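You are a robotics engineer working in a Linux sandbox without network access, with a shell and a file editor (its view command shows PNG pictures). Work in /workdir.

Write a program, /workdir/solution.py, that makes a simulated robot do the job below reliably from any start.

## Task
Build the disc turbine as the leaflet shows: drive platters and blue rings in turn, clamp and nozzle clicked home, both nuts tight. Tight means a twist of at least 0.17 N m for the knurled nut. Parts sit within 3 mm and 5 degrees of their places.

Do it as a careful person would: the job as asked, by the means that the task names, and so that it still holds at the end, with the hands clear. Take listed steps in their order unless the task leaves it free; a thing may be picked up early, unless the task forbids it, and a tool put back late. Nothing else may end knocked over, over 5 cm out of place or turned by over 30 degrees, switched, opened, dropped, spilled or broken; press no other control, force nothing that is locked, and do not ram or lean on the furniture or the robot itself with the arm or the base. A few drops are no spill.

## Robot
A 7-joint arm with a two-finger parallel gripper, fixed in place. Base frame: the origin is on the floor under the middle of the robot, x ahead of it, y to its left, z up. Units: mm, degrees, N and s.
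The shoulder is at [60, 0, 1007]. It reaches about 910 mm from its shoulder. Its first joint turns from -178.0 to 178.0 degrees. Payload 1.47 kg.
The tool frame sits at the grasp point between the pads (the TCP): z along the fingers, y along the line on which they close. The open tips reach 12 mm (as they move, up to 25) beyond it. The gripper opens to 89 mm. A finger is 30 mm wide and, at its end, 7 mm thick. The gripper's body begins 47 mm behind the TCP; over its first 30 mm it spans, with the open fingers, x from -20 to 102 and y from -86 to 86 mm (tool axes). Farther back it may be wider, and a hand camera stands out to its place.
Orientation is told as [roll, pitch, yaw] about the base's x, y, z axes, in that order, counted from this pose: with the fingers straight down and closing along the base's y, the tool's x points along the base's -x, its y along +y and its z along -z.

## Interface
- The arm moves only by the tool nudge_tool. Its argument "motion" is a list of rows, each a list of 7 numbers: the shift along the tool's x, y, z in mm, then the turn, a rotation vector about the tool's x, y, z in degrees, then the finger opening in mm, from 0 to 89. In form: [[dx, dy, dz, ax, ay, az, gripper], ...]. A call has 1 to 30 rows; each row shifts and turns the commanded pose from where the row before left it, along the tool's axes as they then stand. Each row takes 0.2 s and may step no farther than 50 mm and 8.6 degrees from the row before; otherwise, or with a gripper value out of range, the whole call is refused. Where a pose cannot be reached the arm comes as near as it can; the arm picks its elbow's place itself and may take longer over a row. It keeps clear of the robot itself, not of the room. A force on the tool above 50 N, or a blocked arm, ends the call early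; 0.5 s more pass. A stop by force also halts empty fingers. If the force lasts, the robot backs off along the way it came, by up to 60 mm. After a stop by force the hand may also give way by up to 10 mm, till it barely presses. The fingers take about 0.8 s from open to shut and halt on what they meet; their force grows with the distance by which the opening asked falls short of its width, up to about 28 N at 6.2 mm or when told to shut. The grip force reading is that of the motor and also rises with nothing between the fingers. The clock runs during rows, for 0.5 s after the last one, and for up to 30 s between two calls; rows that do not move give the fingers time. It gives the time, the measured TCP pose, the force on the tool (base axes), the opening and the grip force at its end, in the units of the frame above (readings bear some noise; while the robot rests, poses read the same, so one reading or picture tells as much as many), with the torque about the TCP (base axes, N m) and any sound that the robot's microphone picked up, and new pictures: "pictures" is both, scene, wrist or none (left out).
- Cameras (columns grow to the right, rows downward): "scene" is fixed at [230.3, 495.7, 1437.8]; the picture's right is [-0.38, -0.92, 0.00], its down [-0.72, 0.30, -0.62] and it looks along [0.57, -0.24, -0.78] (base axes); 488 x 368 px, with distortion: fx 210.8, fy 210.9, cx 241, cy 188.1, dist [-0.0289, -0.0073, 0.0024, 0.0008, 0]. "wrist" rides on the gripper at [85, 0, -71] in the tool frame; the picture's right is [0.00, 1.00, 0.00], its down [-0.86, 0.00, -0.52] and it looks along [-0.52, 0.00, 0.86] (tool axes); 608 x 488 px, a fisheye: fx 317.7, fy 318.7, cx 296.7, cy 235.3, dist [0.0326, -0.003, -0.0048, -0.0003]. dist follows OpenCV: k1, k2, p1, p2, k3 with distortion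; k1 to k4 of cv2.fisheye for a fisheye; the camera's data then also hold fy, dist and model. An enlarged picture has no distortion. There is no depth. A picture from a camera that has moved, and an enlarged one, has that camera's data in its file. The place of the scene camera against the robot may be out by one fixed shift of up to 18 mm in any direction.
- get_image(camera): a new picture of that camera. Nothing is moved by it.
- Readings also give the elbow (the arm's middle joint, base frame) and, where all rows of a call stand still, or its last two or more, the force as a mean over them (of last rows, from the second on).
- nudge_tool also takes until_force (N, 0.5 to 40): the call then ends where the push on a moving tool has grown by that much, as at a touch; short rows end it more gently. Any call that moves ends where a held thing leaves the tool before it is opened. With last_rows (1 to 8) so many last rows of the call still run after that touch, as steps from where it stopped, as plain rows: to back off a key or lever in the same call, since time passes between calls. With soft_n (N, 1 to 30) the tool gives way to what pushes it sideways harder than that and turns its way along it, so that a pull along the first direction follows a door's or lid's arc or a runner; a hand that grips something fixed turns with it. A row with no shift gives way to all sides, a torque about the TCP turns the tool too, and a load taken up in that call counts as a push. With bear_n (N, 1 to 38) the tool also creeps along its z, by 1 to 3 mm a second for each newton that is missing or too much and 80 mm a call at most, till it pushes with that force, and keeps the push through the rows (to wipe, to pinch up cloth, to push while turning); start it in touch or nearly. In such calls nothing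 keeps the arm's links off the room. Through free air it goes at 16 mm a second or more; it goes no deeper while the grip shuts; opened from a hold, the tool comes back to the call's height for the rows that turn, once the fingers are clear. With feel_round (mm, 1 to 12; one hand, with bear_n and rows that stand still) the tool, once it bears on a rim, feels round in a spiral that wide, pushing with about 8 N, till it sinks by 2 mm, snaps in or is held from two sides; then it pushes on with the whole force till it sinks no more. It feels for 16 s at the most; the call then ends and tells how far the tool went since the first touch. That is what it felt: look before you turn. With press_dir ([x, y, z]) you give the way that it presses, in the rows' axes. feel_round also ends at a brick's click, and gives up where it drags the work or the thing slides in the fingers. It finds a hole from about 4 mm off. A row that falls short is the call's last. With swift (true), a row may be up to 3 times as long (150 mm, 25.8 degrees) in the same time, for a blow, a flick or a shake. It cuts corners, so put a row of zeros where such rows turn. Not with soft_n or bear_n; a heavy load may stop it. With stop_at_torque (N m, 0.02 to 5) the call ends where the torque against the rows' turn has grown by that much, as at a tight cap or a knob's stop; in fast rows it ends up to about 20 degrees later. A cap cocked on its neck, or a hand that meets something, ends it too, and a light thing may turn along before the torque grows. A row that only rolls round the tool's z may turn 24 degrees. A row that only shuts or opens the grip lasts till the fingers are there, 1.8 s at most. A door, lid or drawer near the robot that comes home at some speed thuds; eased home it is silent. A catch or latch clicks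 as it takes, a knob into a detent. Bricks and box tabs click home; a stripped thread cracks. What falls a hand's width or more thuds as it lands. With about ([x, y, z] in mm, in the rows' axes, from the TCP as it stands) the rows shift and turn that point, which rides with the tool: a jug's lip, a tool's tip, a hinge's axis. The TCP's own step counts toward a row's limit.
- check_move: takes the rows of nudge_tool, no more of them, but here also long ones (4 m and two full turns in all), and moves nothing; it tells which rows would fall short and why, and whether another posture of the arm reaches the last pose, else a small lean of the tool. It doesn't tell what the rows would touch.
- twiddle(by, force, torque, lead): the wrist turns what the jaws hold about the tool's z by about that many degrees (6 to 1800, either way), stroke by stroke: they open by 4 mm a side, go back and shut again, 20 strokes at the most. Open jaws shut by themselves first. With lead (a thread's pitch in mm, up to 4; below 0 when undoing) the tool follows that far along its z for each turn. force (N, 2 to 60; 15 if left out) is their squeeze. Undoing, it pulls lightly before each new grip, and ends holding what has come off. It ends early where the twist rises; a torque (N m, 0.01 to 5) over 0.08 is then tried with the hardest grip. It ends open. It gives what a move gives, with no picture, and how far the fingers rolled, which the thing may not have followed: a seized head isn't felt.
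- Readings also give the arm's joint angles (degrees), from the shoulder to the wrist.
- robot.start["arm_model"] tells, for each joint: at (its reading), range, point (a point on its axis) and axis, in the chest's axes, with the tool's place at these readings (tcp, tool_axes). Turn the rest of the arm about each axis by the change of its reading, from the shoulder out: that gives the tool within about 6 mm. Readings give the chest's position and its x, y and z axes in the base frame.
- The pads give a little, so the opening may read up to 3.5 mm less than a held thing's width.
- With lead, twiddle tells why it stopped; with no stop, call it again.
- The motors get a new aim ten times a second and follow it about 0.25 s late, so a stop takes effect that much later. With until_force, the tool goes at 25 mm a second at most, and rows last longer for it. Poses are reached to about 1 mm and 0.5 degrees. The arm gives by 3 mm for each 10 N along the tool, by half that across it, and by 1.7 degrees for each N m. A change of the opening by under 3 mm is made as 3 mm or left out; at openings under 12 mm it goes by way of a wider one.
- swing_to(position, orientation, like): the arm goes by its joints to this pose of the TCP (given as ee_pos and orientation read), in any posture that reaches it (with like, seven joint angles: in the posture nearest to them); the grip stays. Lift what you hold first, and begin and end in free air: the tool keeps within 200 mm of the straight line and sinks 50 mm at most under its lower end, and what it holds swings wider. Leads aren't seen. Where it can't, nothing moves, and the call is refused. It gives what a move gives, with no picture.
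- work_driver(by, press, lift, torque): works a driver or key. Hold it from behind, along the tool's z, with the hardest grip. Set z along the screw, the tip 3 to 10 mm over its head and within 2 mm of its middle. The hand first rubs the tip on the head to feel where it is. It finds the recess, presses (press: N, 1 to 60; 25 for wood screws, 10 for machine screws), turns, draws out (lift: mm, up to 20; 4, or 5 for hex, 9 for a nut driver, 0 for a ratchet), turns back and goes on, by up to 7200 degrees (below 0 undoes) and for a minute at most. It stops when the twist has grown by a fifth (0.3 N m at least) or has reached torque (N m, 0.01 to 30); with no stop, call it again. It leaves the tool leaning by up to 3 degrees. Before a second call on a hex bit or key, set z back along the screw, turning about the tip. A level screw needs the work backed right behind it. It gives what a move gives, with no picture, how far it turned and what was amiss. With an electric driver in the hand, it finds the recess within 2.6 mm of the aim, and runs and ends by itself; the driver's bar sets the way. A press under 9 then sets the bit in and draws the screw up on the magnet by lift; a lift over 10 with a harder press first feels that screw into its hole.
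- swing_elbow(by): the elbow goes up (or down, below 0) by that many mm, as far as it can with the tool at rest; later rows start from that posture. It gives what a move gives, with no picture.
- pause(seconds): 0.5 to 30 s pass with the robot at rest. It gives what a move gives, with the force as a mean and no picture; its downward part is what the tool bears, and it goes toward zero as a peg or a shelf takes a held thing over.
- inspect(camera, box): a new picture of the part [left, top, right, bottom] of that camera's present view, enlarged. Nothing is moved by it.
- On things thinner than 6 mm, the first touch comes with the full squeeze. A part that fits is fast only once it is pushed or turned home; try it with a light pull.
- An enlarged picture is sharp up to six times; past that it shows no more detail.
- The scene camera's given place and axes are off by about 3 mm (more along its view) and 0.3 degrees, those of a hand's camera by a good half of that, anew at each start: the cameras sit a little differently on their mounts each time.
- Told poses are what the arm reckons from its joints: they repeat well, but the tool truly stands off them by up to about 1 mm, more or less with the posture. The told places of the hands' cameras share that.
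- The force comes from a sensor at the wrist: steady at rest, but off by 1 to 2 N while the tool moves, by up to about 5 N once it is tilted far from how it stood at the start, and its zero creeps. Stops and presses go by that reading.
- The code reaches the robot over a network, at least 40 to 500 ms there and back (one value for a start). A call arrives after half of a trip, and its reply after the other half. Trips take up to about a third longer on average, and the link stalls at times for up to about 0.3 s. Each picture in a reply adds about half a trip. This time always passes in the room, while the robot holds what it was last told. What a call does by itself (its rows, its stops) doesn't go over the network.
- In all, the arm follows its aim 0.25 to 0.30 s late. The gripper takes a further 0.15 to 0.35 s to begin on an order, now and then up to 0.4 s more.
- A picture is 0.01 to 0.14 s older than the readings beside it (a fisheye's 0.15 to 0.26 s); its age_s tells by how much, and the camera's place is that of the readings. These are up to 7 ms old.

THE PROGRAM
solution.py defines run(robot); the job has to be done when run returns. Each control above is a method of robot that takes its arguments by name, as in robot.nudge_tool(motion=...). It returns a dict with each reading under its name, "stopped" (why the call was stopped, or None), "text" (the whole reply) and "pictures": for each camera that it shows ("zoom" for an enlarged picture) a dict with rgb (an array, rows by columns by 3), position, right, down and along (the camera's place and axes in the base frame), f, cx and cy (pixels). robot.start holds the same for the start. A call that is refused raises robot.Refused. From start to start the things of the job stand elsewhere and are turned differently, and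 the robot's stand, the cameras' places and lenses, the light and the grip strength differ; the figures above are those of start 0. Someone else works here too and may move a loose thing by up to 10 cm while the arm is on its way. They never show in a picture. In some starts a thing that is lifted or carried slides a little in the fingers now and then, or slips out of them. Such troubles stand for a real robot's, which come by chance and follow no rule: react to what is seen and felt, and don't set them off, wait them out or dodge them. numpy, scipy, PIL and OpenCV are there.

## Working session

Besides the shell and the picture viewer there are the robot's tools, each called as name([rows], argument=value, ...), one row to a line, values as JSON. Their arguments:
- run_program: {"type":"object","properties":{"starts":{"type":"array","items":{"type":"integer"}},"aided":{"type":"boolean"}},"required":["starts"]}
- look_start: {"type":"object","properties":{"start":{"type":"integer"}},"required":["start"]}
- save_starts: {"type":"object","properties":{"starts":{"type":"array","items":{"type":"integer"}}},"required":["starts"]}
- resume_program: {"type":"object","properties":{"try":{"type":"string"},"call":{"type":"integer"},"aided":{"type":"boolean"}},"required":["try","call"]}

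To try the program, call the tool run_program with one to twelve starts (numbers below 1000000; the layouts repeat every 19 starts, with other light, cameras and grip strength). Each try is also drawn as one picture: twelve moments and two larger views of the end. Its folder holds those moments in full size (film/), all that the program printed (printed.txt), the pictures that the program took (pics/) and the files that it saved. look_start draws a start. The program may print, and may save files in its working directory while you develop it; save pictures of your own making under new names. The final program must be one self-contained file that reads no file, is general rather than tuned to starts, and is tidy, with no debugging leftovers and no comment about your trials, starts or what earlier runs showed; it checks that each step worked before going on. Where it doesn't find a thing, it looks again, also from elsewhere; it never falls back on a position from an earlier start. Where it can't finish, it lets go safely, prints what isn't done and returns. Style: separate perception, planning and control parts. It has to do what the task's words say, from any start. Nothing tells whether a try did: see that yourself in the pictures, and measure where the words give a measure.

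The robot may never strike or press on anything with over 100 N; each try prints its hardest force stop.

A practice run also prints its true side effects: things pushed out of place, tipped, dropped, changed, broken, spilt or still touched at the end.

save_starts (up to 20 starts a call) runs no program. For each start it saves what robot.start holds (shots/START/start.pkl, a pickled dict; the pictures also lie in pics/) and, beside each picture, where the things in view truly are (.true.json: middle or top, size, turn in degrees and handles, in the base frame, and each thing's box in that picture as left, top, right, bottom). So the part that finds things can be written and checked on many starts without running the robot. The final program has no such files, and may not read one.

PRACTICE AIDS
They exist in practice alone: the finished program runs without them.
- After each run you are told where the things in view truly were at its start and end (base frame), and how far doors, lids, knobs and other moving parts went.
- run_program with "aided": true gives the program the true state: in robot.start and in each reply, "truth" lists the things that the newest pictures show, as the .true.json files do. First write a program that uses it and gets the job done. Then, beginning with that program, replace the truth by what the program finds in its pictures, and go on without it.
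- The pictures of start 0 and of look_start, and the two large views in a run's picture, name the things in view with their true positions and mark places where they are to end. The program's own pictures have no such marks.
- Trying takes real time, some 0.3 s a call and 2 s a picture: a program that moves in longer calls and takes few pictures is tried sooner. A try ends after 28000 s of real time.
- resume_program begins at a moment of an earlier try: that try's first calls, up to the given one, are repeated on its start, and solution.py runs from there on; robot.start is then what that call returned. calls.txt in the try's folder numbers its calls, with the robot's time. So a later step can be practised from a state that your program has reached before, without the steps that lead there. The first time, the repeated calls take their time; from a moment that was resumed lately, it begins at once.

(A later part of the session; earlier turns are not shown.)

```bash
cd /workdir && cat src/a_head.py src/b_solids.py src/c_parts.py
```

```text
"""Builds the disc turbine of the leaflet with one arm and its wrist camera.

Order: hub, five platters with four rings between them, clamp, casing, nozzle, cover, two nuts.
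Lengths are in mm, angles in degrees, forces in N. Poses are 4 x 4 matrices in the base frame.
"""
from dataclasses import dataclass
from functools import cached_property, lru_cache

import cv2
import numpy as np
from scipy.spatial import cKDTree
from scipy.spatial.transform import Rotation

# ======================================================================================
# Geometry
# ======================================================================================

UP = np.array([0.0, 0.0, 1.0])
FINGERS_DOWN = np.diag([-1.0, 1.0, -1.0])


def make_pose(position=(0, 0, 0), axes=None):
    pose = np.eye(4)
    pose[:3, 3] = position
    if axes is not None:
        pose[:3, :3] = axes
    return pose


def turn(vector):
    """Rotation matrix of a rotation vector given in degrees."""
    return Rotation.from_rotvec(np.asarray(vector, float), degrees=True).as_matrix()


def turn_vector(axes):
    return Rotation.from_matrix(axes).as_rotvec(degrees=True)


def upright(x, y, z, yaw=0.0):
    return make_pose((x, y, z), turn((0, 0, yaw)))


def shifted(pose, shift):
    return make_pose(pose[:3, 3] + shift, pose[:3, :3])


def raised(pose, height):
    return shifted(pose, UP * height)


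def inverse(pose):
    return make_pose(-pose[:3, :3].T @ pose[:3, 3], pose[:3, :3].T)


def carry(pose, points):
    """Points of a frame, told in the frame in which that frame has the given pose."""
    return np.asarray(points, float) @ pose[:3, :3].T + pose[:3, 3]


def yaw_of(pose):
    return float(np.degrees(np.arctan2(pose[1, 0], pose[0, 0])))


def tilt_of(pose):
    return float(np.degrees(np.arccos(np.clip(abs(pose[2, 2]), 0, 1))))


def wrap(angle, period=360.0):
    return (angle + period / 2) % period - period / 2


def heading(angle):
    return np.array([np.cos(np.radians(angle)), np.sin(np.radians(angle)), 0.0])


def unit(vectors):
    return vectors / (np.linalg.norm(vectors, axis=-1, keepdims=True) + 1e-12)


def flat_distance(a, b):
    return float(np.linalg.norm(a[:2, 3] - b[:2, 3]))


# ======================================================================================
# Shapes of the parts
# ======================================================================================

SKIN = 0.2  # solids are shrunk by this much so that they do not hide their own edges


def slab_span(start, step, low, high):
    step = np.where(np.abs(step) < 1e-9, 1e-9, step)
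    a, b = (low - start) / step, (high - start) / step
    return np.minimum(a, b), np.maximum(a, b)


def line_samples(a, b, spacing):
    a, b = np.asarray(a, float), np.asarray(b, float)
    count = max(1, int(np.linalg.norm(b - a) / spacing))
    along = (np.arange(count)[:, None] + 0.5) / count
    return a + along * (b - a), np.tile(unit(b - a), (count, 1))


class Tube:
    """An upright cylinder, with a bore and a chamfered top edge if given."""

    def __init__(self, radius, low, high, bore=0.0, at=(0.0, 0.0), chamfer=0.0):
        self.radius, self.low, self.high = radius, low, high
        self.bore, self.at, self.chamfer = bore, np.array(at, float), chamfer

    def edges(self, spacing):
        """Yields the points of each edge, their tangents, and whether it is a chamfer's edge."""
        rims = [(self.radius, self.low, False), (self.radius, self.high - self.chamfer, self.chamfer > 0)]
        if self.chamfer:
            rims.append((self.radius - self.chamfer, self.high, True))
        if self.bore:
            rims += [(self.bore, self.low, False), (self.bore, self.high, False)]
        for radius, z, bevel in rims:
            angle = np.linspace(0, 2 * np.pi, 4 * max(4, round(1.57 * round(radius) / spacing)), False)
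            radial = np.c_[np.cos(angle), np.sin(angle), 0 * angle]
            yield radial * radius + (*self.at, z), np.cross(UP, radial), bevel

    def outline(self, eye, spacing):
        """Yields the two lines along which the wall turns away from the eye."""
        to_eye = eye[:2] - self.at
        distance = np.linalg.norm(to_eye)
        if distance > self.radius * 1.1 and self.high - self.low > 4.5:
            for side in (-1, 1):
                angle = np.arctan2(to_eye[1], to_eye[0]) + side * np.arccos(self.radius / distance)
                foot = self.at + self.radius * np.array([np.cos(angle), np.sin(angle)])
                yield line_samples((*foot, self.low), (*foot, self.high - self.chamfer), spacing)

    def contains(self, points):
        radius = np.linalg.norm(points[:, :2] - self.at, axis=1)
        return ((radius < self.radius) & (radius >= self.bore)
                & (points[:, 2] > self.low) & (points[:, 2] < self.high))

    def blocks(self, points, rays):
        """Which of the unit rays from the points run through this solid."""
        start, step = points[:, :2] - self.at, rays[:, :2]
        square = (step * step).sum(1) + 1e-12
        middle = -(start * step).sum(1) / square
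        miss = ((start + middle[:, None] * step) ** 2).sum(1)

        def half_chord(radius):
            return np.sqrt(np.maximum(radius ** 2 - miss, 0) / square)

        hole = half_chord(self.bore + SKIN) if self.bore else 0.0
        hit = np.zeros(len(points), bool)
        for radius, high in {(self.radius, self.high - self.chamfer), (self.radius - self.chamfer, self.high)}:
            enter, leave = slab_span(points[:, 2], rays[:, 2], self.low, high - SKIN)
            chord = half_chord(radius - SKIN)
            enter = np.maximum(np.maximum(enter, middle - chord), 0)
            leave = np.minimum(leave, middle + chord)
            hit |= (leave > enter) & ((enter < middle - hole) | (leave > middle + hole))
        return hit


class Prism:
    """An upright prism over a convex polygon whose corners run counter-clockwise."""

    def __init__(self, corners, low, high, chamfer=0.0):
        self.corners, self.low, self.high, self.chamfer = np.array(corners, float), low, high, chamfer
        sides = unit(np.roll(self.corners, -1, 0) - self.corners)
        self.normals = np.c_[sides[:, 1], -sides[:, 0]]
        self.offsets = (self.normals * self.corners).sum(1)

    def edges(self, spacing):
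        shoulder = self.high - self.chamfer
        rims = [(self.corners, self.low, False), (self.corners, shoulder, self.chamfer > 0)]
        if self.chamfer:
            mitre = self.normals + np.roll(self.normals, 1, 0)
            mitre /= (mitre * self.normals).sum(1, keepdims=True)
            rims.append((self.corners - self.chamfer * mitre, self.high, True))
        for corners, z, bevel in rims:
            for a, b in zip(corners, np.roll(corners, -1, 0)):
                yield *line_samples((*a, z), (*b, z), spacing), bevel
        for corner in self.corners:
            yield *line_samples((*corner, self.low), (*corner, shoulder), spacing), False

    def outline(self, eye, spacing):
        return ()

    def contains(self, points):
        return ((points[:, :2] @ self.normals.T < self.offsets).all(1)
                & (points[:, 2] > self.low) & (points[:, 2] < self.high))

    def blocks(self, points, rays):
        enter, leave = slab_span(points[:, 2], rays[:, 2], self.low, self.high - self.chamfer / 2 - SKIN)
        side_in, side_out = slab_span(points[:, :2] @ self.normals.T, rays[:, :2] @ self.normals.T,
                                      -1e6, self.offsets - SKIN)
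        return np.minimum(leave, side_out.min(1)) > np.maximum(np.maximum(enter, side_in.max(1)), 0)


def block(x0, x1, y0, y1, low, high, chamfer=0.0):
    return Prism([(x0, y0), (x1, y0), (x1, y1), (x0, y1)], low, high, chamfer)


def hexagon(across_flats, low, high, chamfer):
    return Prism([heading(60 * k)[:2] * across_flats / np.sqrt(3) for k in range(6)], low, high, chamfer)


class Shape:
    """Solids in a part's own frame, whose origin is the middle of its underside."""

    def __init__(self, solids, clear=(), spacing=1.0):
        self.opaque, self.solids, self.spacing = list(solids), [*solids, *clear], spacing
        points, tangents = [], []
        for solid in self.solids:
            for rim, tangent, bevel in solid.edges(spacing):
                real = bevel | self.has_edge(rim, tangent)
                points.append(rim[real])
                tangents.append(tangent[real])
        self.points, self.tangents = np.vstack(points), np.vstack(tangents)
        self.height = float(self.points[:, 2].max())
        self.radius = float(np.linalg.norm(self.points[:, :2], axis=1).max())

    def contains(self, points):
        return np.any([solid.contains(points) for solid in self.solids], 0)

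    @cached_property
    def skin(self):
        """Points all over the shape, for keeping the hand clear of it."""
        low, high = self.points.min(0), self.points.max(0)
        grid = grid_of(*(np.arange(b - 0.5, a, -3.0) for a, b in zip(low, high)))[:, :3]
        return np.vstack([self.points[::3], grid[self.contains(grid)]])

    def has_edge(self, points, tangents):
        """False where an edge of one solid lies inside another one or flush with it."""
        side = unit(np.cross(tangents, (1e-3, 2e-3, 1.0)))
        other = np.cross(tangents, side)
        angles = np.radians(np.arange(7.5, 360, 15))
        filled = np.mean([self.contains(points + 0.3 * (np.cos(a) * side + np.sin(a) * other)) for a in angles], 0)
        return (np.abs(filled - 0.5) > 0.1) & (filled < 0.95)

    def hides(self, points, eye):
        rays = unit(eye - points)
        return np.any([solid.blocks(points, rays) for solid in self.opaque], 0)

    def visible_edges(self, eye):
        lines = [(self.points, self.tangents)]
        for solid in self.solids:
            lines += solid.outline(eye, self.spacing)
        points, tangents = (np.vstack(column) for column in zip(*lines))
        seen = ~self.hides(points, eye)
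        return points[seen], tangents[seen]


BENCH_HEIGHT = 740.0  # nominal; measured by touch before any part is picked up
PLATE_TOP, COLLAR_TOP, SPINDLE_TOP, STUD_TOP = 15.3, 18.8, 52.5, 78.3
STUD_X, INLET_Y = 52.0, -51.0
FLANGE_TOP, HUB_SHOULDER, HUB_TOP = 4.0, 31.5, 37.5
CASING_TOP, INLET_TOP, SPIGOT_LENGTH, COVER_THICKNESS = 44.7, 45.1, 8.5, 6.0
WIDEST_OPENING = 89.0


def ears(radius, web, height):
    return [solid for side in (-1, 1) for solid in (
        Tube(radius, 0, height, 3.6, at=(side * STUD_X, 0)),
        block(42 * side - 4, 42 * side + 4, -web, web, 0, height))]


@dataclass(frozen=True, eq=False)
class Kind:
    """What is known of one sort of part."""
    name: str
    count: int
    shape: Shape
    colour: str               # of the round face by which it is spotted
    face: tuple               # middle of that face
    face_radii: tuple
    width: float = 0.0        # between the fingers
    tips: float = 0.0         # height of the finger tips over its underside when it is held
    period: float = 0.0       # turn after which it looks the same; 0 if it is round
    grip_yaws: tuple = ()     # turns of the hand against the part; any if there are none
    ground: str = "bench"     # colour round its face
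    rests: tuple = (0.0,)     # heights over the bench at which it is looked for


BASE = Kind("base", 1, Shape(
    [block(-79.9, 79.9, -54.95, 54.95, 3.8, 13.7), Tube(10.6, PLATE_TOP, COLLAR_TOP),
     Tube(2.97, COLLAR_TOP, SPINDLE_TOP, chamfer=1.0),
     *(Tube(2.97, PLATE_TOP, STUD_TOP, at=(x, 0), chamfer=1.0) for x in (-STUD_X, STUD_X))], spacing=1.5),
    "brass", (0, 0, COLLAR_TOP), (0, 10.6), period=180, ground="grey")
HUB = Kind("hub", 1, Shape(
    [Tube(16.95, 0, FLANGE_TOP, 3.3), Tube(12.1, FLANGE_TOP, HUB_SHOULDER, 3.3, chamfer=1.8),
     Tube(7.0, HUB_SHOULDER, HUB_TOP, 3.3, chamfer=1.2)]),
    "steel", (0, 0, 6), (0, 16), width=24.2, tips=10.0)
PLATTER = Kind("platter", 5, Shape([Tube(32.47, 0, 1.55, 12.52)]),
               "grey", (0, 0, 1.5), (12.5, 32.5), width=65.0, tips=-4.3, ground="wood", rests=(21.0,))
RING = Kind("ring", 4, Shape([Tube(16.97, 0, 4.0, 13.0)]),
            "blue", (0, 0, 3.5), (13, 17), width=34.0, tips=-1.2, ground="wood", rests=(18.0,))
CLAMP = Kind("clamp", 1, Shape([Tube(16.46, 0, 3.4, 13.0), Tube(16.46, 3.4, 9.0, 7.35)]),
             "red", (0, 0, 7), (7.3, 16.5), width=33.0, tips=1.4)
CASING = Kind("casing", 1, Shape(
    [block(-8.9, 8.9, -58.9, -39.3, 0, 38.8), Tube(8.0, 38.8, INLET_TOP, 5.9, at=(0, INLET_Y))],
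    clear=[Tube(39.95, 0, CASING_TOP, 35.0), *ears(9.0, 6.0, CASING_TOP)], spacing=2.0),
    "brass", (0, INLET_Y + 1, 30), (0, 10), width=80.0, tips=22.0, period=360, grip_yaws=(45, 135, 225, 315))
NOZZLE = Kind("nozzle", 1, Shape(
    [Tube(4.3, 0, SPIGOT_LENGTH), hexagon(14.0, SPIGOT_LENGTH, 17.5, 0.9), Tube(3.4, 17.5, 31.5, 2.15),
     Tube(4.3, 23.0, 23.5, 3.0), Tube(4.3, 27.5, 28.0, 3.0)], spacing=0.7),
    "brass", (0, 0, 17), (0, 7.5), width=14.0, tips=9.8, period=60, grip_yaws=tuple(range(0, 360, 60)))
COVER = Kind("cover", 1, Shape(
    [Tube(39.95, 0, COVER_THICKNESS, 9.9), Tube(15.0, COVER_THICKNESS, 22.0, 9.9),
     *ears(9.95, 7.0, COVER_THICKNESS)], spacing=1.5),
    "dark", (0, 0, 6), (0, 40), width=30.0, tips=8.5, period=180)
NUT = Kind("nut", 2, Shape([Tube(6.2, 0, 10.0, 3.35), Tube(11.68, 10.0, 21.0, 3.35)], spacing=0.8),
           "brass", (0, 0, 18), (0, 11.7), width=23.4, tips=10.0)
KINDS = (BASE, CASING, COVER, PLATTER, RING, CLAMP, HUB, NUT, NOZZLE)


@dataclass(eq=False)
class Thing:
    kind: Kind
    pose: np.ndarray
    score: float = 0.0


def tip_reach(opening):
    """How far the finger tips stand out beyond the TCP: the fingers swing on 55 mm links."""
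    return float(np.sqrt(55.0 ** 2 - (35.5 - (WIDEST_OPENING - opening) / 2) ** 2) - 29.7)


@lru_cache(maxsize=None)
def hand_shape(opening):
    """Fingers, links and body of the gripper in the tool frame."""
    tip, solids = tip_reach(opening), [block(-40, 40, -62, 62, -130, -50)]
    for side in (-1, 1):
        for half, inner, outer, back, front in ((16, 0, 10, 48, -0.7), (18, 0, 24, 62, 48), (22, -8, 46, 90, 60)):
            span = sorted(side * (opening / 2 - 0.5 + y) for y in (inner, outer))
            solids.append(block(-half, half, *span, tip - back, tip - front))
    return Shape(solids, spacing=5.0)
```

```bash
cd /workdir && cat src/d_view.py src/e_fit.py
```

```text
# ======================================================================================
# Perception
# ======================================================================================


def told_camera(picture):
    axes = np.column_stack([picture["right"], picture["down"], picture["along"]])
    return make_pose(picture["position"], Rotation.from_matrix(axes).as_matrix())


class View:
    """One wrist picture, the pose of its camera and the shapes known to stand in its way."""

    def __init__(self, rgb, focal, centre, fisheye, camera, blockers):
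        self.rgb, self.focal, self.centre, self.fisheye = rgb, focal, centre, fisheye
        self.camera, self.blockers = camera, list(blockers)
        tone = cv2.GaussianBlur(rgb.astype(np.float32), (0, 0), 0.8)
        self.slope_x = cv2.Sobel(tone, cv2.CV_32F, 1, 0, scale=0.125)
        self.slope_y = cv2.Sobel(tone, cv2.CV_32F, 0, 1, scale=0.125)
        self.grain = float(np.median(np.linalg.norm(self.slope_x[::2, ::2], axis=2))) + 0.3

    @classmethod
    def of(cls, picture, mount_error, blockers):
        return cls(np.asarray(picture["rgb"], np.uint8),
                   np.array([picture["f"], picture.get("fy", picture["f"])], float),
                   np.array([picture["cx"], picture["cy"]], float),
                   np.array(picture["dist"], float) if picture.get("model") == "fisheye" else None,
                   told_camera(picture) @ mount_error, blockers)

    def reduced(self, point, pixels_per_mm):
        """The same view with at most the given resolution at a point."""
        factor = pixels_per_mm / self.pixels_per_mm(point)
        if factor > 0.85:
            return self
        rgb = cv2.resize(self.rgb, None, fx=factor, fy=factor, interpolation=cv2.INTER_AREA)
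        return View(rgb, self.focal * factor, (self.centre + 0.5) * factor - 0.5, self.fisheye,
                    self.camera, self.blockers)

    @property
    def eye(self):
        return self.camera[:3, 3]

    def bend(self, angle):
        """Distance from the picture's centre, in focal lengths, of a ray at this angle (radians)."""
        if self.fisheye is None:
            return np.tan(np.minimum(angle, 1.5))
        return angle * np.polyval([*self.fisheye[::-1], 1.0], np.minimum(angle, 1.3) ** 2)

    def project(self, points):
        local = carry(inverse(self.camera), points)
        off_axis = np.hypot(local[..., 0], local[..., 1]) + 1e-9
        spread = self.bend(np.arctan2(off_axis, local[..., 2])) / off_axis
        return self.centre + self.focal * local[..., :2] * spread[..., None]

    def rays(self, pixels):
        flat = (pixels - self.centre) / self.focal
        angles = np.linspace(0, 1.4, 300)
        angle = np.interp(np.linalg.norm(flat, axis=1), self.bend(angles), angles)
        return np.c_[unit(flat) * np.sin(angle)[:, None], np.cos(angle)] @ self.camera[:3, :3].T

    def shows(self, pixels, margin=4):
        rows, columns = self.rgb.shape[:2]
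        inside = ((pixels >= margin) & (pixels <= (columns - 1 - margin, rows - 1 - margin))).all(-1)
        if self.fisheye is not None:
            inside &= np.linalg.norm((pixels - self.centre) / self.focal, axis=-1) < 1.05
        return inside

    def unblocked(self, points, blockers=()):
        seen = np.ones(len(points), bool)
        for shape, pose in (*self.blockers, *blockers):
            back = inverse(pose)
            seen &= ~shape.hides(carry(back, points), carry(back, self.eye))
        return seen

    @cached_property
    def open_area(self):
        """1 for each pixel that looks past the hand, else 0."""
        rows, columns = self.rgb.shape[:2]
        grid = np.stack(np.meshgrid(np.arange(2, columns, 4), np.arange(2, rows, 4)), -1)
        pixels = grid.reshape(-1, 2)
        free = self.shows(pixels, 1) & self.unblocked(self.eye + 400 * self.rays(pixels))
        free = cv2.erode(free.reshape(grid.shape[:2]).astype(np.float32), np.ones((3, 3)))
        return cv2.resize(free, (columns, rows))

    def pixels_per_mm(self, point):
        step = self.project(point + np.vstack([np.zeros(3), self.camera[:3, 0]]))
        return float(np.linalg.norm(step[1] - step[0]))

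    def edges_of(self, shape, pose, blockers=()):
        """The edge points of a shape that this picture shows, their pixels and the edges' normals."""
        points, tangents = shape.visible_edges(carry(inverse(pose), self.eye))
        points, tangents = carry(pose, points), tangents @ pose[:3, :3].T
        pixels = self.project(points)
        run = self.project(points + 0.1 * tangents) - pixels
        keep = self.shows(pixels) & self.unblocked(points, blockers)
        keep &= np.linalg.norm(run, axis=1) > 0.025 * self.pixels_per_mm(pose[:3, 3])
        return points[keep], pixels[keep], unit(np.c_[-run[:, 1], run[:, 0]])[keep]

    def contrast(self, pixels, normals):
        """Colour change across and along edges, at a grid of pixels with one row for each normal."""
        grid = pixels.astype(np.float32)
        slope_x = cv2.remap(self.slope_x, grid, None, cv2.INTER_LINEAR)
        slope_y = cv2.remap(self.slope_y, grid, None, cv2.INTER_LINEAR)
        nx, ny = (normals[:, k, None, None].astype(np.float32) for k in (0, 1))
        across, along = slope_x * nx + slope_y * ny, slope_y * nx - slope_x * ny
        return (np.sqrt(np.einsum("ijk,ijk->ij", across, across)),
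                np.sqrt(np.einsum("ijk,ijk->ij", along, along)))

    def edge_strength(self, pixels, normals):
        """From 0 to 1: how plainly an edge with the given normal runs through each pixel."""
        across, along = self.contrast(pixels, normals)
        return across ** 2 / (across ** 2 + (3.0 * along) ** 2 + (2.5 * self.grain) ** 2)

    def nearest_edges(self, pixels, normals, reach):
        """Distance along each normal to the likeliest edge within reach, and a weight for it."""
        steps = np.linspace(-reach, reach, 2 * int(np.ceil(reach / 0.5)) + 1)
        grid = pixels[:, None] + steps[None, :, None] * normals[:, None]
        across = cv2.blur(self.contrast(grid, normals)[0], (3, 1))
        strength = self.edge_strength(grid, normals)[:, 1:-1]
        before, here, after = across[:, :-2], across[:, 1:-1], across[:, 2:]
        merit = ((here >= before) & (here > after)) * strength * np.sqrt(here)
        best = np.arange(len(pixels)), (merit * np.exp(-1.5 * (steps[1:-1] / reach) ** 2)).argmax(1)
        bend = np.minimum(before[best] - 2 * here[best] + after[best], -1e-9)
        fraction = np.clip(0.5 * (before[best] - after[best]) / bend, -0.5, 0.5)
        return steps[1:-1][best[1]] + fraction * (steps[1] - steps[0]), strength[best] * (merit[best] > 0)


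def grid_of(*axes):
    """All combinations of the values given for shift x, y, z and turn x, y, z."""
    axes = (*axes, *[0.0] * (6 - len(axes)))
    return np.stack(np.meshgrid(*axes, indexing="ij"), -1).reshape(-1, 6).astype(float)


def around(span, step):
    return step * np.arange(-int(span / step), int(span / step) + 1)


class Matcher:
    """Lays the edges of one shape onto the edges in some views."""

    def __init__(self, views, shape, blockers=(), pivot=None, axes=np.eye(3)):
        """Poses are changed by shifts along the axes and by turns about them at the part's pivot."""
        self.views, self.shape, self.blockers, self.axes = list(views), shape, list(blockers), axes
        self.pivot = np.array((0, 0, shape.height / 2) if pivot is None else pivot, float)

    def reduced(self, pose, pixels_per_mm):
        views = [view.reduced(carry(pose, self.pivot), pixels_per_mm) for view in self.views]
        return Matcher(views, self.shape, self.blockers, self.pivot, self.axes)

    def changed(self, pose, change):
        pivot, rotation = carry(pose, self.pivot), turn(self.axes @ change[3:])
        return make_pose(pivot + self.axes @ change[:3] + rotation @ (pose[:3, 3] - pivot), rotation @ pose[:3, :3])

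    def change_between(self, start, end):
        return np.r_[(carry(end, self.pivot) - carry(start, self.pivot)) @ self.axes,
                     turn_vector(end[:3, :3] @ start[:3, :3].T) @ self.axes]

    def score(self, pose):
        """From 0 to 1: the share of the shape's visible edges that the views bear out."""
        found = []
        for view in self.views:
            _, pixels, normals = view.edges_of(self.shape, pose, self.blockers)
            if len(pixels):
                play = max(0.8, 0.25 * view.pixels_per_mm(carry(pose, self.pivot)))
                offset, weight = view.nearest_edges(pixels, normals, 2.5 * play)
                found.extend(weight * np.exp(-0.5 * (offset / play) ** 2))
        return float(np.sum(found) / max(len(found), 0.15 * len(self.shape.points)))

    def scan(self, pose, changes, keep=1):
        """The best of many small changes of a pose, as pairs of merit and pose."""
        pivot = carry(pose, self.pivot)
        rotations, shifts = turn(changes[:, 3:] @ self.axes.T), changes[:, :3] @ self.axes.T
        total, count = np.zeros(len(changes)), 10
        for view in self.views:
            points, _, normals = view.edges_of(self.shape, pose, self.blockers)
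            if len(points):
                every = 1 + len(points) // 250
                moved = np.einsum("cij,pj->pci", rotations, points[::every] - pivot) + pivot + shifts
                total += view.edge_strength(view.project(moved), normals[::every]).sum(0)
                count += len(moved)
        best = []
        for _ in range(keep):
            index = total.argmax()
            best.append((total[index] / count, self.changed(pose, changes[index])))
            total[np.linalg.norm((changes - changes[index]) * (1, 1, 1, 0.2, 0.2, 0.2), axis=1) < 2.1] = -1
        return best

    def equations(self, view, pose, reach):
        """Edge points, the directions in which they should move, by how many mm, and weights."""
        points, pixels, normals = view.edges_of(self.shape, pose, self.blockers)
        if not len(points):
            return points, points, np.zeros(0), np.zeros(0)
        scale = view.pixels_per_mm(carry(pose, self.pivot))
        reach = max(1.5, reach * scale)
        offset, weight = view.nearest_edges(pixels, normals, reach)
        pull = np.stack([((view.project(points + 0.01 * axis) - pixels) * normals).sum(1) for axis in np.eye(3)], 1)
        noise = np.hypot(1.0 / scale, 0.25)
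        return points, pull * 100 / scale, offset / scale, weight / (1 + (3 * offset / reach) ** 2) / noise ** 2

    def leverage(self, points, pull, pose):
        moment = np.cross(points - carry(pose, self.pivot), pull)
        return np.c_[pull @ self.axes, np.radians(moment @ self.axes)]

    def refine(self, pose, slack, reaches=(1.5, 1.0, 0.7, 0.5, 0.35), expected=None):
        """Least-squares fit; slack tells how far each of the six values may stray from the expected pose."""
        expected = pose if expected is None else expected
        stiffness = np.diag(1.0 / np.square(slack))
        for reach in reaches:
            left, right = stiffness.copy(), stiffness @ self.change_between(pose, expected)
            for view in self.views:
                points, pull, offset, weight = self.equations(view, pose, reach)
                rows = self.leverage(points, pull, pose)
                left += rows.T @ (rows * weight[:, None])
                right += rows.T @ (offset * weight)
            pose = self.changed(pose, np.linalg.solve(left, right))
        return pose

    def best_fit(self, guesses, changes, slack, keep=1, tries=3):
        """Scans round each guess, refines the most promising poses and gives the best with its score."""
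        coarse = self.reduced(guesses[0], 1.3)
        leads = [lead for guess in guesses for lead in coarse.scan(guess, changes, keep)]
        leads.sort(key=lambda lead: -lead[0])
        fits = [self.refine(pose, slack) for _, pose in leads[:tries]]
        return max(((pose, self.score(pose)) for pose in fits), key=lambda fit: fit[1])


def calibrate_camera(views, sightings, bench):
    """The error of the camera's mount and the base's pose, from sightings of the base from several sides."""
    matcher, told = Matcher(views, BASE.shape), [view.camera for view in views]
    rows = np.vstack([np.c_[np.eye(3)[:, :2], -camera[:3, :3]] for camera in told])
    seen = np.concatenate([pose[:3, 3] - UP * bench for pose in sightings])
    x, y, *shift = np.linalg.lstsq(rows, seen, rcond=None)[0]
    base_pose, error = upright(x, y, bench, yaw_of(sightings[0])), np.r_[shift, 0, 0, 0]
    stiffness = np.diag(1.0 / np.square([20, 20, 0.001, 0.003, 0.003, 10, 2, 2, 2, 0.08, 0.08, 0.08]))
    for reach in (1.5, 1.0, 0.7, 0.5, 0.5):
        left, right = stiffness.copy(), stiffness @ np.r_[np.zeros(6), -error]
        for view, camera in zip(views, told):
            view.camera = camera @ make_pose(error[:3], turn(error[3:]))
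            points, pull, offset, weight = matcher.equations(view, base_pose, reach)
            axes = view.camera[:3, :3]
            rows = np.c_[matcher.leverage(points, pull, base_pose),
                         -pull @ axes, -np.radians(np.cross(points - view.eye, pull) @ axes)]
            left += rows.T @ (rows * weight[:, None])
            right += rows.T @ (offset * weight)
        change = np.linalg.solve(left, right)
        base_pose, error = matcher.changed(base_pose, change[:6]), error + change[6:]
    return make_pose(error[:3], turn(error[3:])), base_pose


def body_colour(view):
    """The colour of the gripper's white body, which fills the foot of a whole wrist picture."""
    patch = view.rgb[-len(view.rgb) // 12:].reshape(-1, 3).astype(float)
    return np.median(patch[patch[:, 1] >= np.median(patch[:, 1])], 0)


def white_of(views):
    colours = np.array([body_colour(view) for view in views])
    return np.median(colours / colours[:, 1:2], 0)


def ramp(values, zero, one):
    return np.clip((values - zero) / (one - zero), 0, 1)


def colour_layer(view, colour, white):
    """From 0 to 1 for each pixel: how well it matches the named colour."""
    red, green, blue = cv2.split(np.log(view.rgb.astype(np.float32) / white.astype(np.float32) + 4))
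    if colour == "red":
        return ramp(red - green, 0.3, 0.6) * ramp(green - blue, 0.5, 0.3)
    if colour == "blue":
        return ramp(blue - red, 0.1, 0.45)
    if colour == "brass":
        return ramp(green - blue - 0.5 * (red - green), 0.17, 0.38) * ramp(red - green, 0.5, 0.35)
    if colour == "grey":
        return ramp(red - blue, 0.2, -0.02)
    shade = np.float32(np.log(body_colour(view)[1] + 4)) - green
    if colour == "dark":
        return ramp(shade, 0.1, 0.7) * ramp(np.abs(red - blue), 0.45, 0.25)
    if colour == "steel":
        return np.maximum(ramp(red - blue, 0.14, 0.02), ramp(shade, 0.1, 0.5) * ramp(red - blue, 0.4, 0.25))
    warmth = cv2.blur(red - blue, (3, 3))
    if colour == "wood":
        return ramp(warmth, 0.04, 0.14) * ramp(shade, 1.1, 0.8)
    return ramp(warmth, 0.04, 0.09) * ramp(warmth, 0.3, 0.24) * ramp(shade, 0.8, 0.5)


class TopView:
    """Colour maps of level planes, put together from whole wrist pictures."""
    CELL, COARSE = 2.0, 4

    def __init__(self, views, white):
        self.views, self.white, self.layers = views, white, {}
        eyes = np.array([view.eye[:2] for view in views])
        self.corner = eyes.min(0) - 420
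        size = np.ceil((eyes.max(0) + 420 - self.corner) / (self.CELL * self.COARSE)).astype(int)
        nodes = np.stack(np.meshgrid(np.arange(size[0]), np.arange(size[1])), -1)
        self.nodes = self.corner + self.CELL * (self.COARSE * (nodes + 0.5) - 0.5)

    def layer(self, colour, height):
        key = colour, round(height)
        if key not in self.layers:
            points = np.dstack([self.nodes, np.full(self.nodes.shape[:2], height)])
            total = weights = 0.0
            for view in self.views:
                steepness = np.maximum(unit(view.eye - points)[..., 2] - 0.45, 0) ** 2
                maps = cv2.resize(np.dstack([view.project(points), steepness]).astype(np.float32), None,
                                  fx=self.COARSE, fy=self.COARSE)
                pixels = np.ascontiguousarray(maps[..., :2])
                weight = maps[..., 2] * cv2.remap(view.open_area, pixels, None, cv2.INTER_LINEAR)
                image = cv2.blur(colour_layer(view, colour, self.white), (3, 3))
                total = total + weight * cv2.remap(image, pixels, None, cv2.INTER_LINEAR)
                weights = weights + weight
            self.layers[key] = total / (weights + 1e-5)
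        return self.layers[key]

    def read(self, layer, points):
        cells = np.rint((np.asarray(points)[..., :2] - self.corner) / self.CELL).astype(int)
        cells = np.clip(cells, 0, np.array(layer.shape[::-1]) - 1)
        return layer[cells[..., 1], cells[..., 0]]

    def spots(self, kind, height, ground, most):
        """Middles of the rings or discs that stand out from a ground most like the kind's face."""
        inner, outer = kind.face_radii
        offsets = around(outer + 14, self.CELL)
        radius = np.hypot(*np.meshgrid(offsets, offsets))
        face = ((radius >= inner) & (radius <= outer)).astype(np.float32)
        rest = ((radius < inner - 3) | ((radius > outer + 4) & (radius < outer + 13))).astype(np.float32)
        ground = self.layer(ground, height)
        contrast = (2 * self.layer(kind.colour, height) - ground) / 3
        merit = cv2.filter2D(contrast, -1, face / face.sum() - rest / rest.sum())
        merit *= ramp(cv2.filter2D(ground, -1, rest / rest.sum()), 0.1, 0.4)
        for _ in range(most):
            _, best, _, cell = cv2.minMaxLoc(merit)
            if best < 0.2:
                return
            yield np.array([*(self.corner + self.CELL * np.array(cell)), height]), best
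            cv2.circle(merit, cell, int((outer + 8) / self.CELL), 0.0, -1)

    def views_of(self, point, most=3):
        """The views that show a point best."""
        def quality(view):
            pixel = view.project(point)
            if not view.shows(pixel, 12):
                return 0.0
            return view.open_area[int(pixel[1]), int(pixel[0])] / np.linalg.norm(view.eye - point)

        ranked = sorted(self.views, key=quality, reverse=True)[:most]
        return [view for view in ranked if quality(view) > 0.7 * quality(ranked[0])]


class BenchMap:
    """Where the bench is bare, and where large foreign things such as leaflets stand behind the kit."""

    def __init__(self, top, height, known, shoulder):
        def cell(point):
            return np.rint((point[:2] - top.corner) / top.CELL).astype(int).tolist()

        self.top, self.height = top, height
        self.bare = top.layer("bench", height)
        foreign = (cv2.blur(self.bare, (5, 5)) < 0.8).astype(np.uint8)
        foreign = cv2.morphologyEx(foreign, cv2.MORPH_CLOSE, np.ones((5, 5)))
        cv2.circle(foreign, cell(shoulder), int(530 / top.CELL), 0, -1)
        for thing in known:
            margin = 50 if thing.kind is PLATTER else 8
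            cv2.circle(foreign, cell(thing.pose[:3, 3]), int((thing.kind.shape.radius + margin) / top.CELL), 0, -1)
        foreign = cv2.morphologyEx(foreign, cv2.MORPH_OPEN, cv2.getStructuringElement(cv2.MORPH_ELLIPSE, (45, 45)))
        self.depth = cv2.distanceTransform(foreign, cv2.DIST_L2, 3) * top.CELL

    def clutter_share(self, points):
        return 1.0 - float(self.top.read(self.bare, points).mean())

    def overhang(self, points):
        """How far each point reaches over a large foreign thing."""
        return self.top.read(self.depth, points)


ON_BENCH = (5, 5, 1.0, 0.02, 0.02, 10)


def find_things(top, kind, bench, known=()):
    """Candidates for a kind of part that stand clear of the known things, the likeliest first."""
    blockers = [(thing.kind.shape, thing.pose) for thing in known]
    yaws = np.arange(0, max(kind.period, 1), 20 if kind is NOZZLE else 12)
    changes = grid_of(around(3, 1.5), around(3, 1.5), 0, 0, 0, around(4, 2)) if len(yaws) > 3 else grid_of(around(6, 1), around(6, 1))
    found = []
    for rest in kind.rests:
        for point, merit in top.spots(kind, bench + rest + kind.face[2], kind.ground, kind.count + 15):
            views = top.views_of(point)
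            if not views or any(occupies(thing, point) for thing in known):
                continue
            near = [blocker for blocker in blockers if np.linalg.norm(blocker[1][:2, 3] - point[:2]) < 110]
            guesses = [make_pose(point, turn((0, 0, yaw))) @ make_pose(np.negative(kind.face)) for yaw in yaws]
            pose, score = Matcher(views, kind.shape, near, kind.face).best_fit(guesses, changes, ON_BENCH, tries=2)
            found.append(Thing(kind, pose, score * min(merit / 0.6, 1.0)))
    distinct = []
    for thing in sorted(found, key=lambda thing: -thing.score):
        if not any(occupies(other, carry(thing.pose, kind.face)) for other in distinct):
            distinct.append(thing)
    return distinct


def occupies(thing, point):
    """Whether a point lies over the face by which a thing was spotted."""
    return np.linalg.norm((carry(thing.pose, thing.kind.face) - point)[:2]) < thing.kind.face_radii[1] + 6
```

```bash
cd /workdir && cat src/f_eyes.py src/g_plan.py
```

```text
class Eyes:
    """Takes pictures with the wrist camera and measures things in them."""

    def __init__(self, robot, arm):
        self.robot, self.arm = robot, arm
        self.lens = View.of(robot.start["pictures"]["wrist"], np.eye(4), [])
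        self.mount = inverse(arm.pose) @ self.lens.camera
        self.mount_error = np.eye(4)

    def view_of(self, picture):
        return View.of(picture, self.mount_error, [(hand_shape(round(self.arm.width)), self.arm.pose)])

    def whole(self):
        return self.view_of(self.robot.get_image(camera="wrist")["pictures"]["wrist"])

    def enlarged(self, shape, pose, margin=8.0):
        """An enlarged view of the place where a shape is expected."""
        self.lens.camera = self.arm.pose @ self.mount
        pixels = self.lens.project(carry(pose, shape.points))
        size = np.array(self.lens.rgb.shape[1::-1])
        half = np.ptp(pixels, axis=0).max() / 2 + margin * self.lens.pixels_per_mm(pose[:3, 3])
        half = np.clip(half, 40, 0.42 * size.min())
        middle = np.clip((pixels.min(0) + pixels.max(0)) / 2, half, size - half)
        box = [int(value) for value in (*(middle - half), *(middle + half))]
        return self.view_of(self.robot.inspect(camera="wrist", box=box)["pictures"]["zoom"])

    def measure(self, thing, others, view=None, span=5.0, slack=ON_BENCH):
        """A standing thing as a new picture shows it, if it is within span of where it was."""
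        view = view or self.enlarged(thing.kind.shape, thing.pose, span + 3)
        view = view.reduced(thing.pose[:3, 3], 6.0)
        turns = around(2.0, 1.0) if thing.kind.period > 90 else around(30, 10) if thing.kind.period else [0]
        guesses = [thing.pose @ upright(0, 0, 0, yaw) for yaw in turns]
        matcher = Matcher([view], thing.kind.shape, blockers_near(thing, others))
        return Thing(thing.kind, *matcher.best_fit(guesses, grid_of(around(span, 1), around(span, 1)), slack, keep=2))

    def measure_held(self, kind, hold):
        """The part between the fingers, given the pose in the tool frame that it last had."""
        tool = self.arm.pose
        expected = tool @ hold
        view = self.enlarged(kind.shape, expected).reduced(expected[:3, 3], 6.0)
        matcher = Matcher([view], kind.shape, pivot=(0, 0, max(kind.tips, 0) + 1), axes=tool[:3, :3])
        spin = 3.0 if kind.period else 0.01
        changes = grid_of(around(4, 1), around(1, 1), around(4, 1), 0, around(6, 3), around(spin, 1.5))
        return Thing(kind, *matcher.best_fit([expected], changes, (2, 1, 0.5, 0.5, 2, spin), keep=3))


def blockers_near(thing, others):
    return [(other.kind.shape, other.pose) for other in others
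            if other is not thing and flat_distance(other.pose, thing.pose) < 150]


# ======================================================================================
# Planning
# ======================================================================================

TRAVEL_HEIGHT = 102.0  # of the finger tips or the held part over the bench
SIDES = np.arange(30.0, 331.0, 7.5)


@dataclass(frozen=True)
class Step:
    """One part of the leaflet; its seat is told in the frame of the part that takes it."""
    name: str
    kind: Kind
    onto: Kind
    seat: tuple
    entry: float            # height of the part's underside at which it meets its pin or socket
    fastening: str = ""

    @property
    def depth(self):
        return self.entry - self.seat[2]


def assembly_steps():
    steps, stack = [Step("hub", HUB, BASE, (0, 0, COLLAR_TOP), SPINDLE_TOP)], FLANGE_TOP
    for layer in range(PLATTER.count + RING.count):
        kind = RING if layer % 2 else PLATTER
        steps.append(Step(f"{kind.name} {layer // 2 + 1}", kind, HUB, (0, 0, stack), HUB_SHOULDER))
        stack += kind.shape.height
    rim = PLATE_TOP + CASING_TOP
    return steps + [
        Step("clamp", CLAMP, HUB, (0, 0, stack), HUB_TOP - 3.4, "click"),
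        Step("casing", CASING, BASE, (0, 0, PLATE_TOP), STUD_TOP),
        Step("nozzle", NOZZLE, CASING, (0, INLET_Y, INLET_TOP - SPIGOT_LENGTH), INLET_TOP, "click"),
        Step("cover", COVER, BASE, (0, 0, rim), STUD_TOP),
        Step("nut 1", NUT, BASE, (-STUD_X, 0, rim + COVER_THICKNESS), STUD_TOP, "thread"),
        Step("nut 2", NUT, BASE, (STUD_X, 0, rim + COVER_THICKNESS), STUD_TOP, "thread")]


def hand_axes(yaw, lean=0.0):
    """Fingers down, leaning about the line on which they close; a positive lean lifts the camera."""
    return turn((0, 0, yaw)) @ FINGERS_DOWN @ turn((0, lean, 0))


def hand_yaw(tool):
    return float(np.degrees(np.arctan2(-tool[0, 1], tool[1, 1])))


def eased(count):
    """Shares of a way at which its steps end, for a gentle start and stop."""
    speed = np.minimum(np.minimum(np.arange(1, count + 1), np.arange(count, 0, -1)), 3)
    return np.cumsum(speed) / speed.sum()


class Workspace:
    """Where the hand can go. Its side is its turn from having the camera towards the shoulder."""

    def __init__(self, start):
        model = start["arm_model"]
        points = np.array(model["point"], float)
        self.shoulder = np.array(start["chest position"]) + points[1] @ np.array(start["chest axes"])
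        self.arm_length = np.linalg.norm(points[3] - points[1]) + np.linalg.norm(points[5] - points[3])
        hand = np.array(model["tcp"]) - points[5]
        self.hand_length = float(hand @ model["axis"][6])
        self.wrist_offset = float(np.linalg.norm(np.cross(hand, model["axis"][6])))

    def polar(self, pose):
        x, y = pose[:2, 3] - self.shoulder[:2]
        return float(np.degrees(np.arctan2(y, x))), float(np.hypot(x, y))

    def side_of(self, tool):
        return (self.polar(tool)[0] - hand_yaw(tool)) % 360

    def pose_at(self, azimuth, radius, height, side, lean=0.0):
        position = self.shoulder * (1, 1, 0) + radius * heading(azimuth) + UP * height
        return make_pose(position, hand_axes(azimuth - side, lean))

    def spare_reach(self, tool):
        """By how many mm the arm could stretch further."""
        to_wrist = tool[:3, 3] - self.hand_length * tool[:3, 2] - self.shoulder
        along = to_wrist @ tool[:3, 2]
        across = np.linalg.norm(to_wrist - along * tool[:3, 2]) - self.wrist_offset
        return self.arm_length - float(np.hypot(along, across))

    def path(self, start, goal, stride):
        """Poses on an arc round the shoulder, on which the wrist does not run into its end stop."""
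        def values(tool):
            lean = turn_vector(hand_axes(hand_yaw(tool)).T @ tool[:3, :3])
            return np.array([*self.polar(tool), tool[2, 3], self.side_of(tool), *lean])

        first, last = values(start), values(goal)
        change = last - first
        length = np.linalg.norm([np.radians(change[0]) * max(first[1], last[1]), *change[1:3]])
        angle = abs(change[0] - change[3]) + np.linalg.norm(change[4:])
        shares = eased(int(max(length / stride, angle / 8.0)) + 3)
        return [self.pose_at(*row[:4]) @ make_pose(axes=turn(row[4:])) for row in first + np.outer(shares, change)]


@lru_cache(maxsize=None)
def hand_outline(opening):
    """Points on the outside of the fingers, and on the gripper and its camera, in the tool frame."""
    tip = tip_reach(opening)

    def cloud(x, y, z):
        half = grid_of(x, y, z)[:, :3]
        return np.vstack([half, half * (1, -1, 1)])

    fingers = cloud(around(15, 5), opening / 2 + np.array([0, 4.5, 9]), tip - np.arange(5, 49, 6))
    links = cloud(around(18, 6), opening / 2 + np.arange(0, 43, 6), [tip - 52, tip - 65])
    body = cloud(np.arange(-20, 21, 8), np.arange(0, 50, 8), [-47])
    camera = cloud(np.arange(24, 113, 8), np.arange(0, 25, 8), [-50, -75])
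    return fingers, np.vstack([links, body, camera])


@dataclass
class Grasp:
    tool: np.ndarray   # where the hand takes the part
    opening: float
    cost: float


class Planner:
    """Chooses how the hand stands when it takes a part and when it fits it."""

    def __init__(self, space, bench_map):
        self.space, self.bench_map = space, bench_map

    @staticmethod
    def opening_for(kind):
        return min(kind.width + 12, WIDEST_OPENING)

    def rating(self, obstacles):
        """A function that tells how awkward a pose of the hand is among these obstacles."""
        tree = cKDTree(np.vstack([carry(thing.pose, thing.kind.shape.skin) for thing in obstacles]))

        def cost(tool, opening):
            fingers, body = (carry(tool, points) for points in hand_outline(round(opening)))
            gaps = np.array([tree.query(points, distance_upper_bound=20)[0].min() for points in (fingers, body)]) - (0, 4)
            overhang = self.bench_map.overhang(body)
            room = (0.5 * (body[:, 2] - self.bench_map.height) - overhang).min()
            side = abs(wrap(self.space.side_of(tool)))
            near = self.space.polar(tool)[1] < 400
            spare = self.space.spare_reach(make_pose((*tool[:2, 3], self.bench_map.height + 140), tool[:3, :3]))
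            return (np.sum(100 * ramp(gaps, 4, 0) + 4 * ramp(gaps, 14, 4))
                    + 100 * ramp(room, 20, 0) + 0.1 * overhang.max()
                    + 100 * ramp(spare, 8, -10) + 6 * ramp(spare, 20, 8)
                    + 100 * ramp(side, 29, 10) + ((side - (90 if near else 60)) / 70) ** 2
                    + 0.25 * tilt_of(tool))

        return cost

    def grasps(self, thing, obstacles):
        """Ways to take an upright part, the best first."""
        kind, cost = thing.kind, self.rating(obstacles)
        opening = self.opening_for(kind)
        yaws = yaw_of(thing.pose) + np.array(kind.grip_yaws) if kind.grip_yaws else self.space.polar(thing.pose)[0] - SIDES
        far = self.space.spare_reach(make_pose(thing.pose[:3, 3] + UP * 140, FINGERS_DOWN)) < 20
        found = []
        for yaw in yaws:
            for lean in around(24, 4) if far else [0.0]:
                axes = hand_axes(yaw, lean)
                tool = make_pose(carry(thing.pose, (0, 0, kind.tips)) - tip_reach(kind.width) * axes[:, 2], axes)
                tool = raised(tool, max(0.0, 15 * abs(np.sin(np.radians(lean))) + 1 - kind.tips
                                        - (thing.pose[2, 3] - self.bench_map.height)))
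                clutter = self.bench_map.clutter_share(carry(tool, hand_outline(round(opening))[0]))
                found.append(Grasp(tool, opening, cost(tool, opening) + 5 * clutter))
        return sorted(found, key=lambda grasp: grasp.cost)

    def fitting(self, kind, hold, seat, cost, side):
        """The best of the turns that a held part may have on its seat, and its cost."""
        def total(yaw):
            tool = seat @ upright(0, 0, 0, yaw) @ inverse(hold)
            new_side, extra = self.space.side_of(tool), 0.0
            if kind is CASING:  # its inlet has to stay within easy reach
                extra = 10 * ramp(self.space.polar(tool @ hold @ upright(0, INLET_Y, 0))[1], 620, 700)
            if kind in (CLAMP, NOZZLE):  # under a push the arm gives outwards: the pads should face that way
                extra = 6 * np.cos(np.radians(new_side)) ** 2
            return cost(tool, self.opening_for(kind)) + abs(new_side - side) / 100 + extra

        yaws = np.arange(0, 360, min(kind.period, 180) or 10)
        return min(((total(yaw), yaw) for yaw in yaws))[::-1]

    def best_grasp(self, thing, seat, obstacles, side):
        """The grasp that suits both the place where a part stands and its seat."""
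        cost = self.rating(obstacles)

        def total(grasp):
            grasp_side = self.space.side_of(grasp.tool)
            hold = inverse(grasp.tool) @ thing.pose
            hidden = 2 * abs(hold[0, 0]) if thing.kind is COVER else 1.5 * hold[0, 1] if thing.kind is CASING else 0
            return (grasp.cost + hidden + abs(grasp_side - side) / 100
                    + self.fitting(thing.kind, hold, seat, cost, grasp_side)[1])

        grasps = self.grasps(thing, obstacles)
        return min(grasps[:40 if thing.kind.period else 16], key=total)

    def sweep(self, tool, obstacles, back, forth):
        """The longest run of turns about the hand's axis, within the limits, that keeps it clear."""
        cost, runs = self.rating(obstacles), [[]]
        angles = np.arange(back, forth + 1, 5.0)
        costs = [cost(tool @ upright(0, 0, 0, angle), self.opening_for(NUT)) for angle in angles]
        for angle, value in zip(angles, costs):
            if value < min(costs) + 15:
                runs[-1].append(angle)
            else:
                runs.append([])
        best = max(runs, key=lambda run: len(run) + 100 * any(abs(angle) <= 5 for angle in run))
        return best[0], best[-1]
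```

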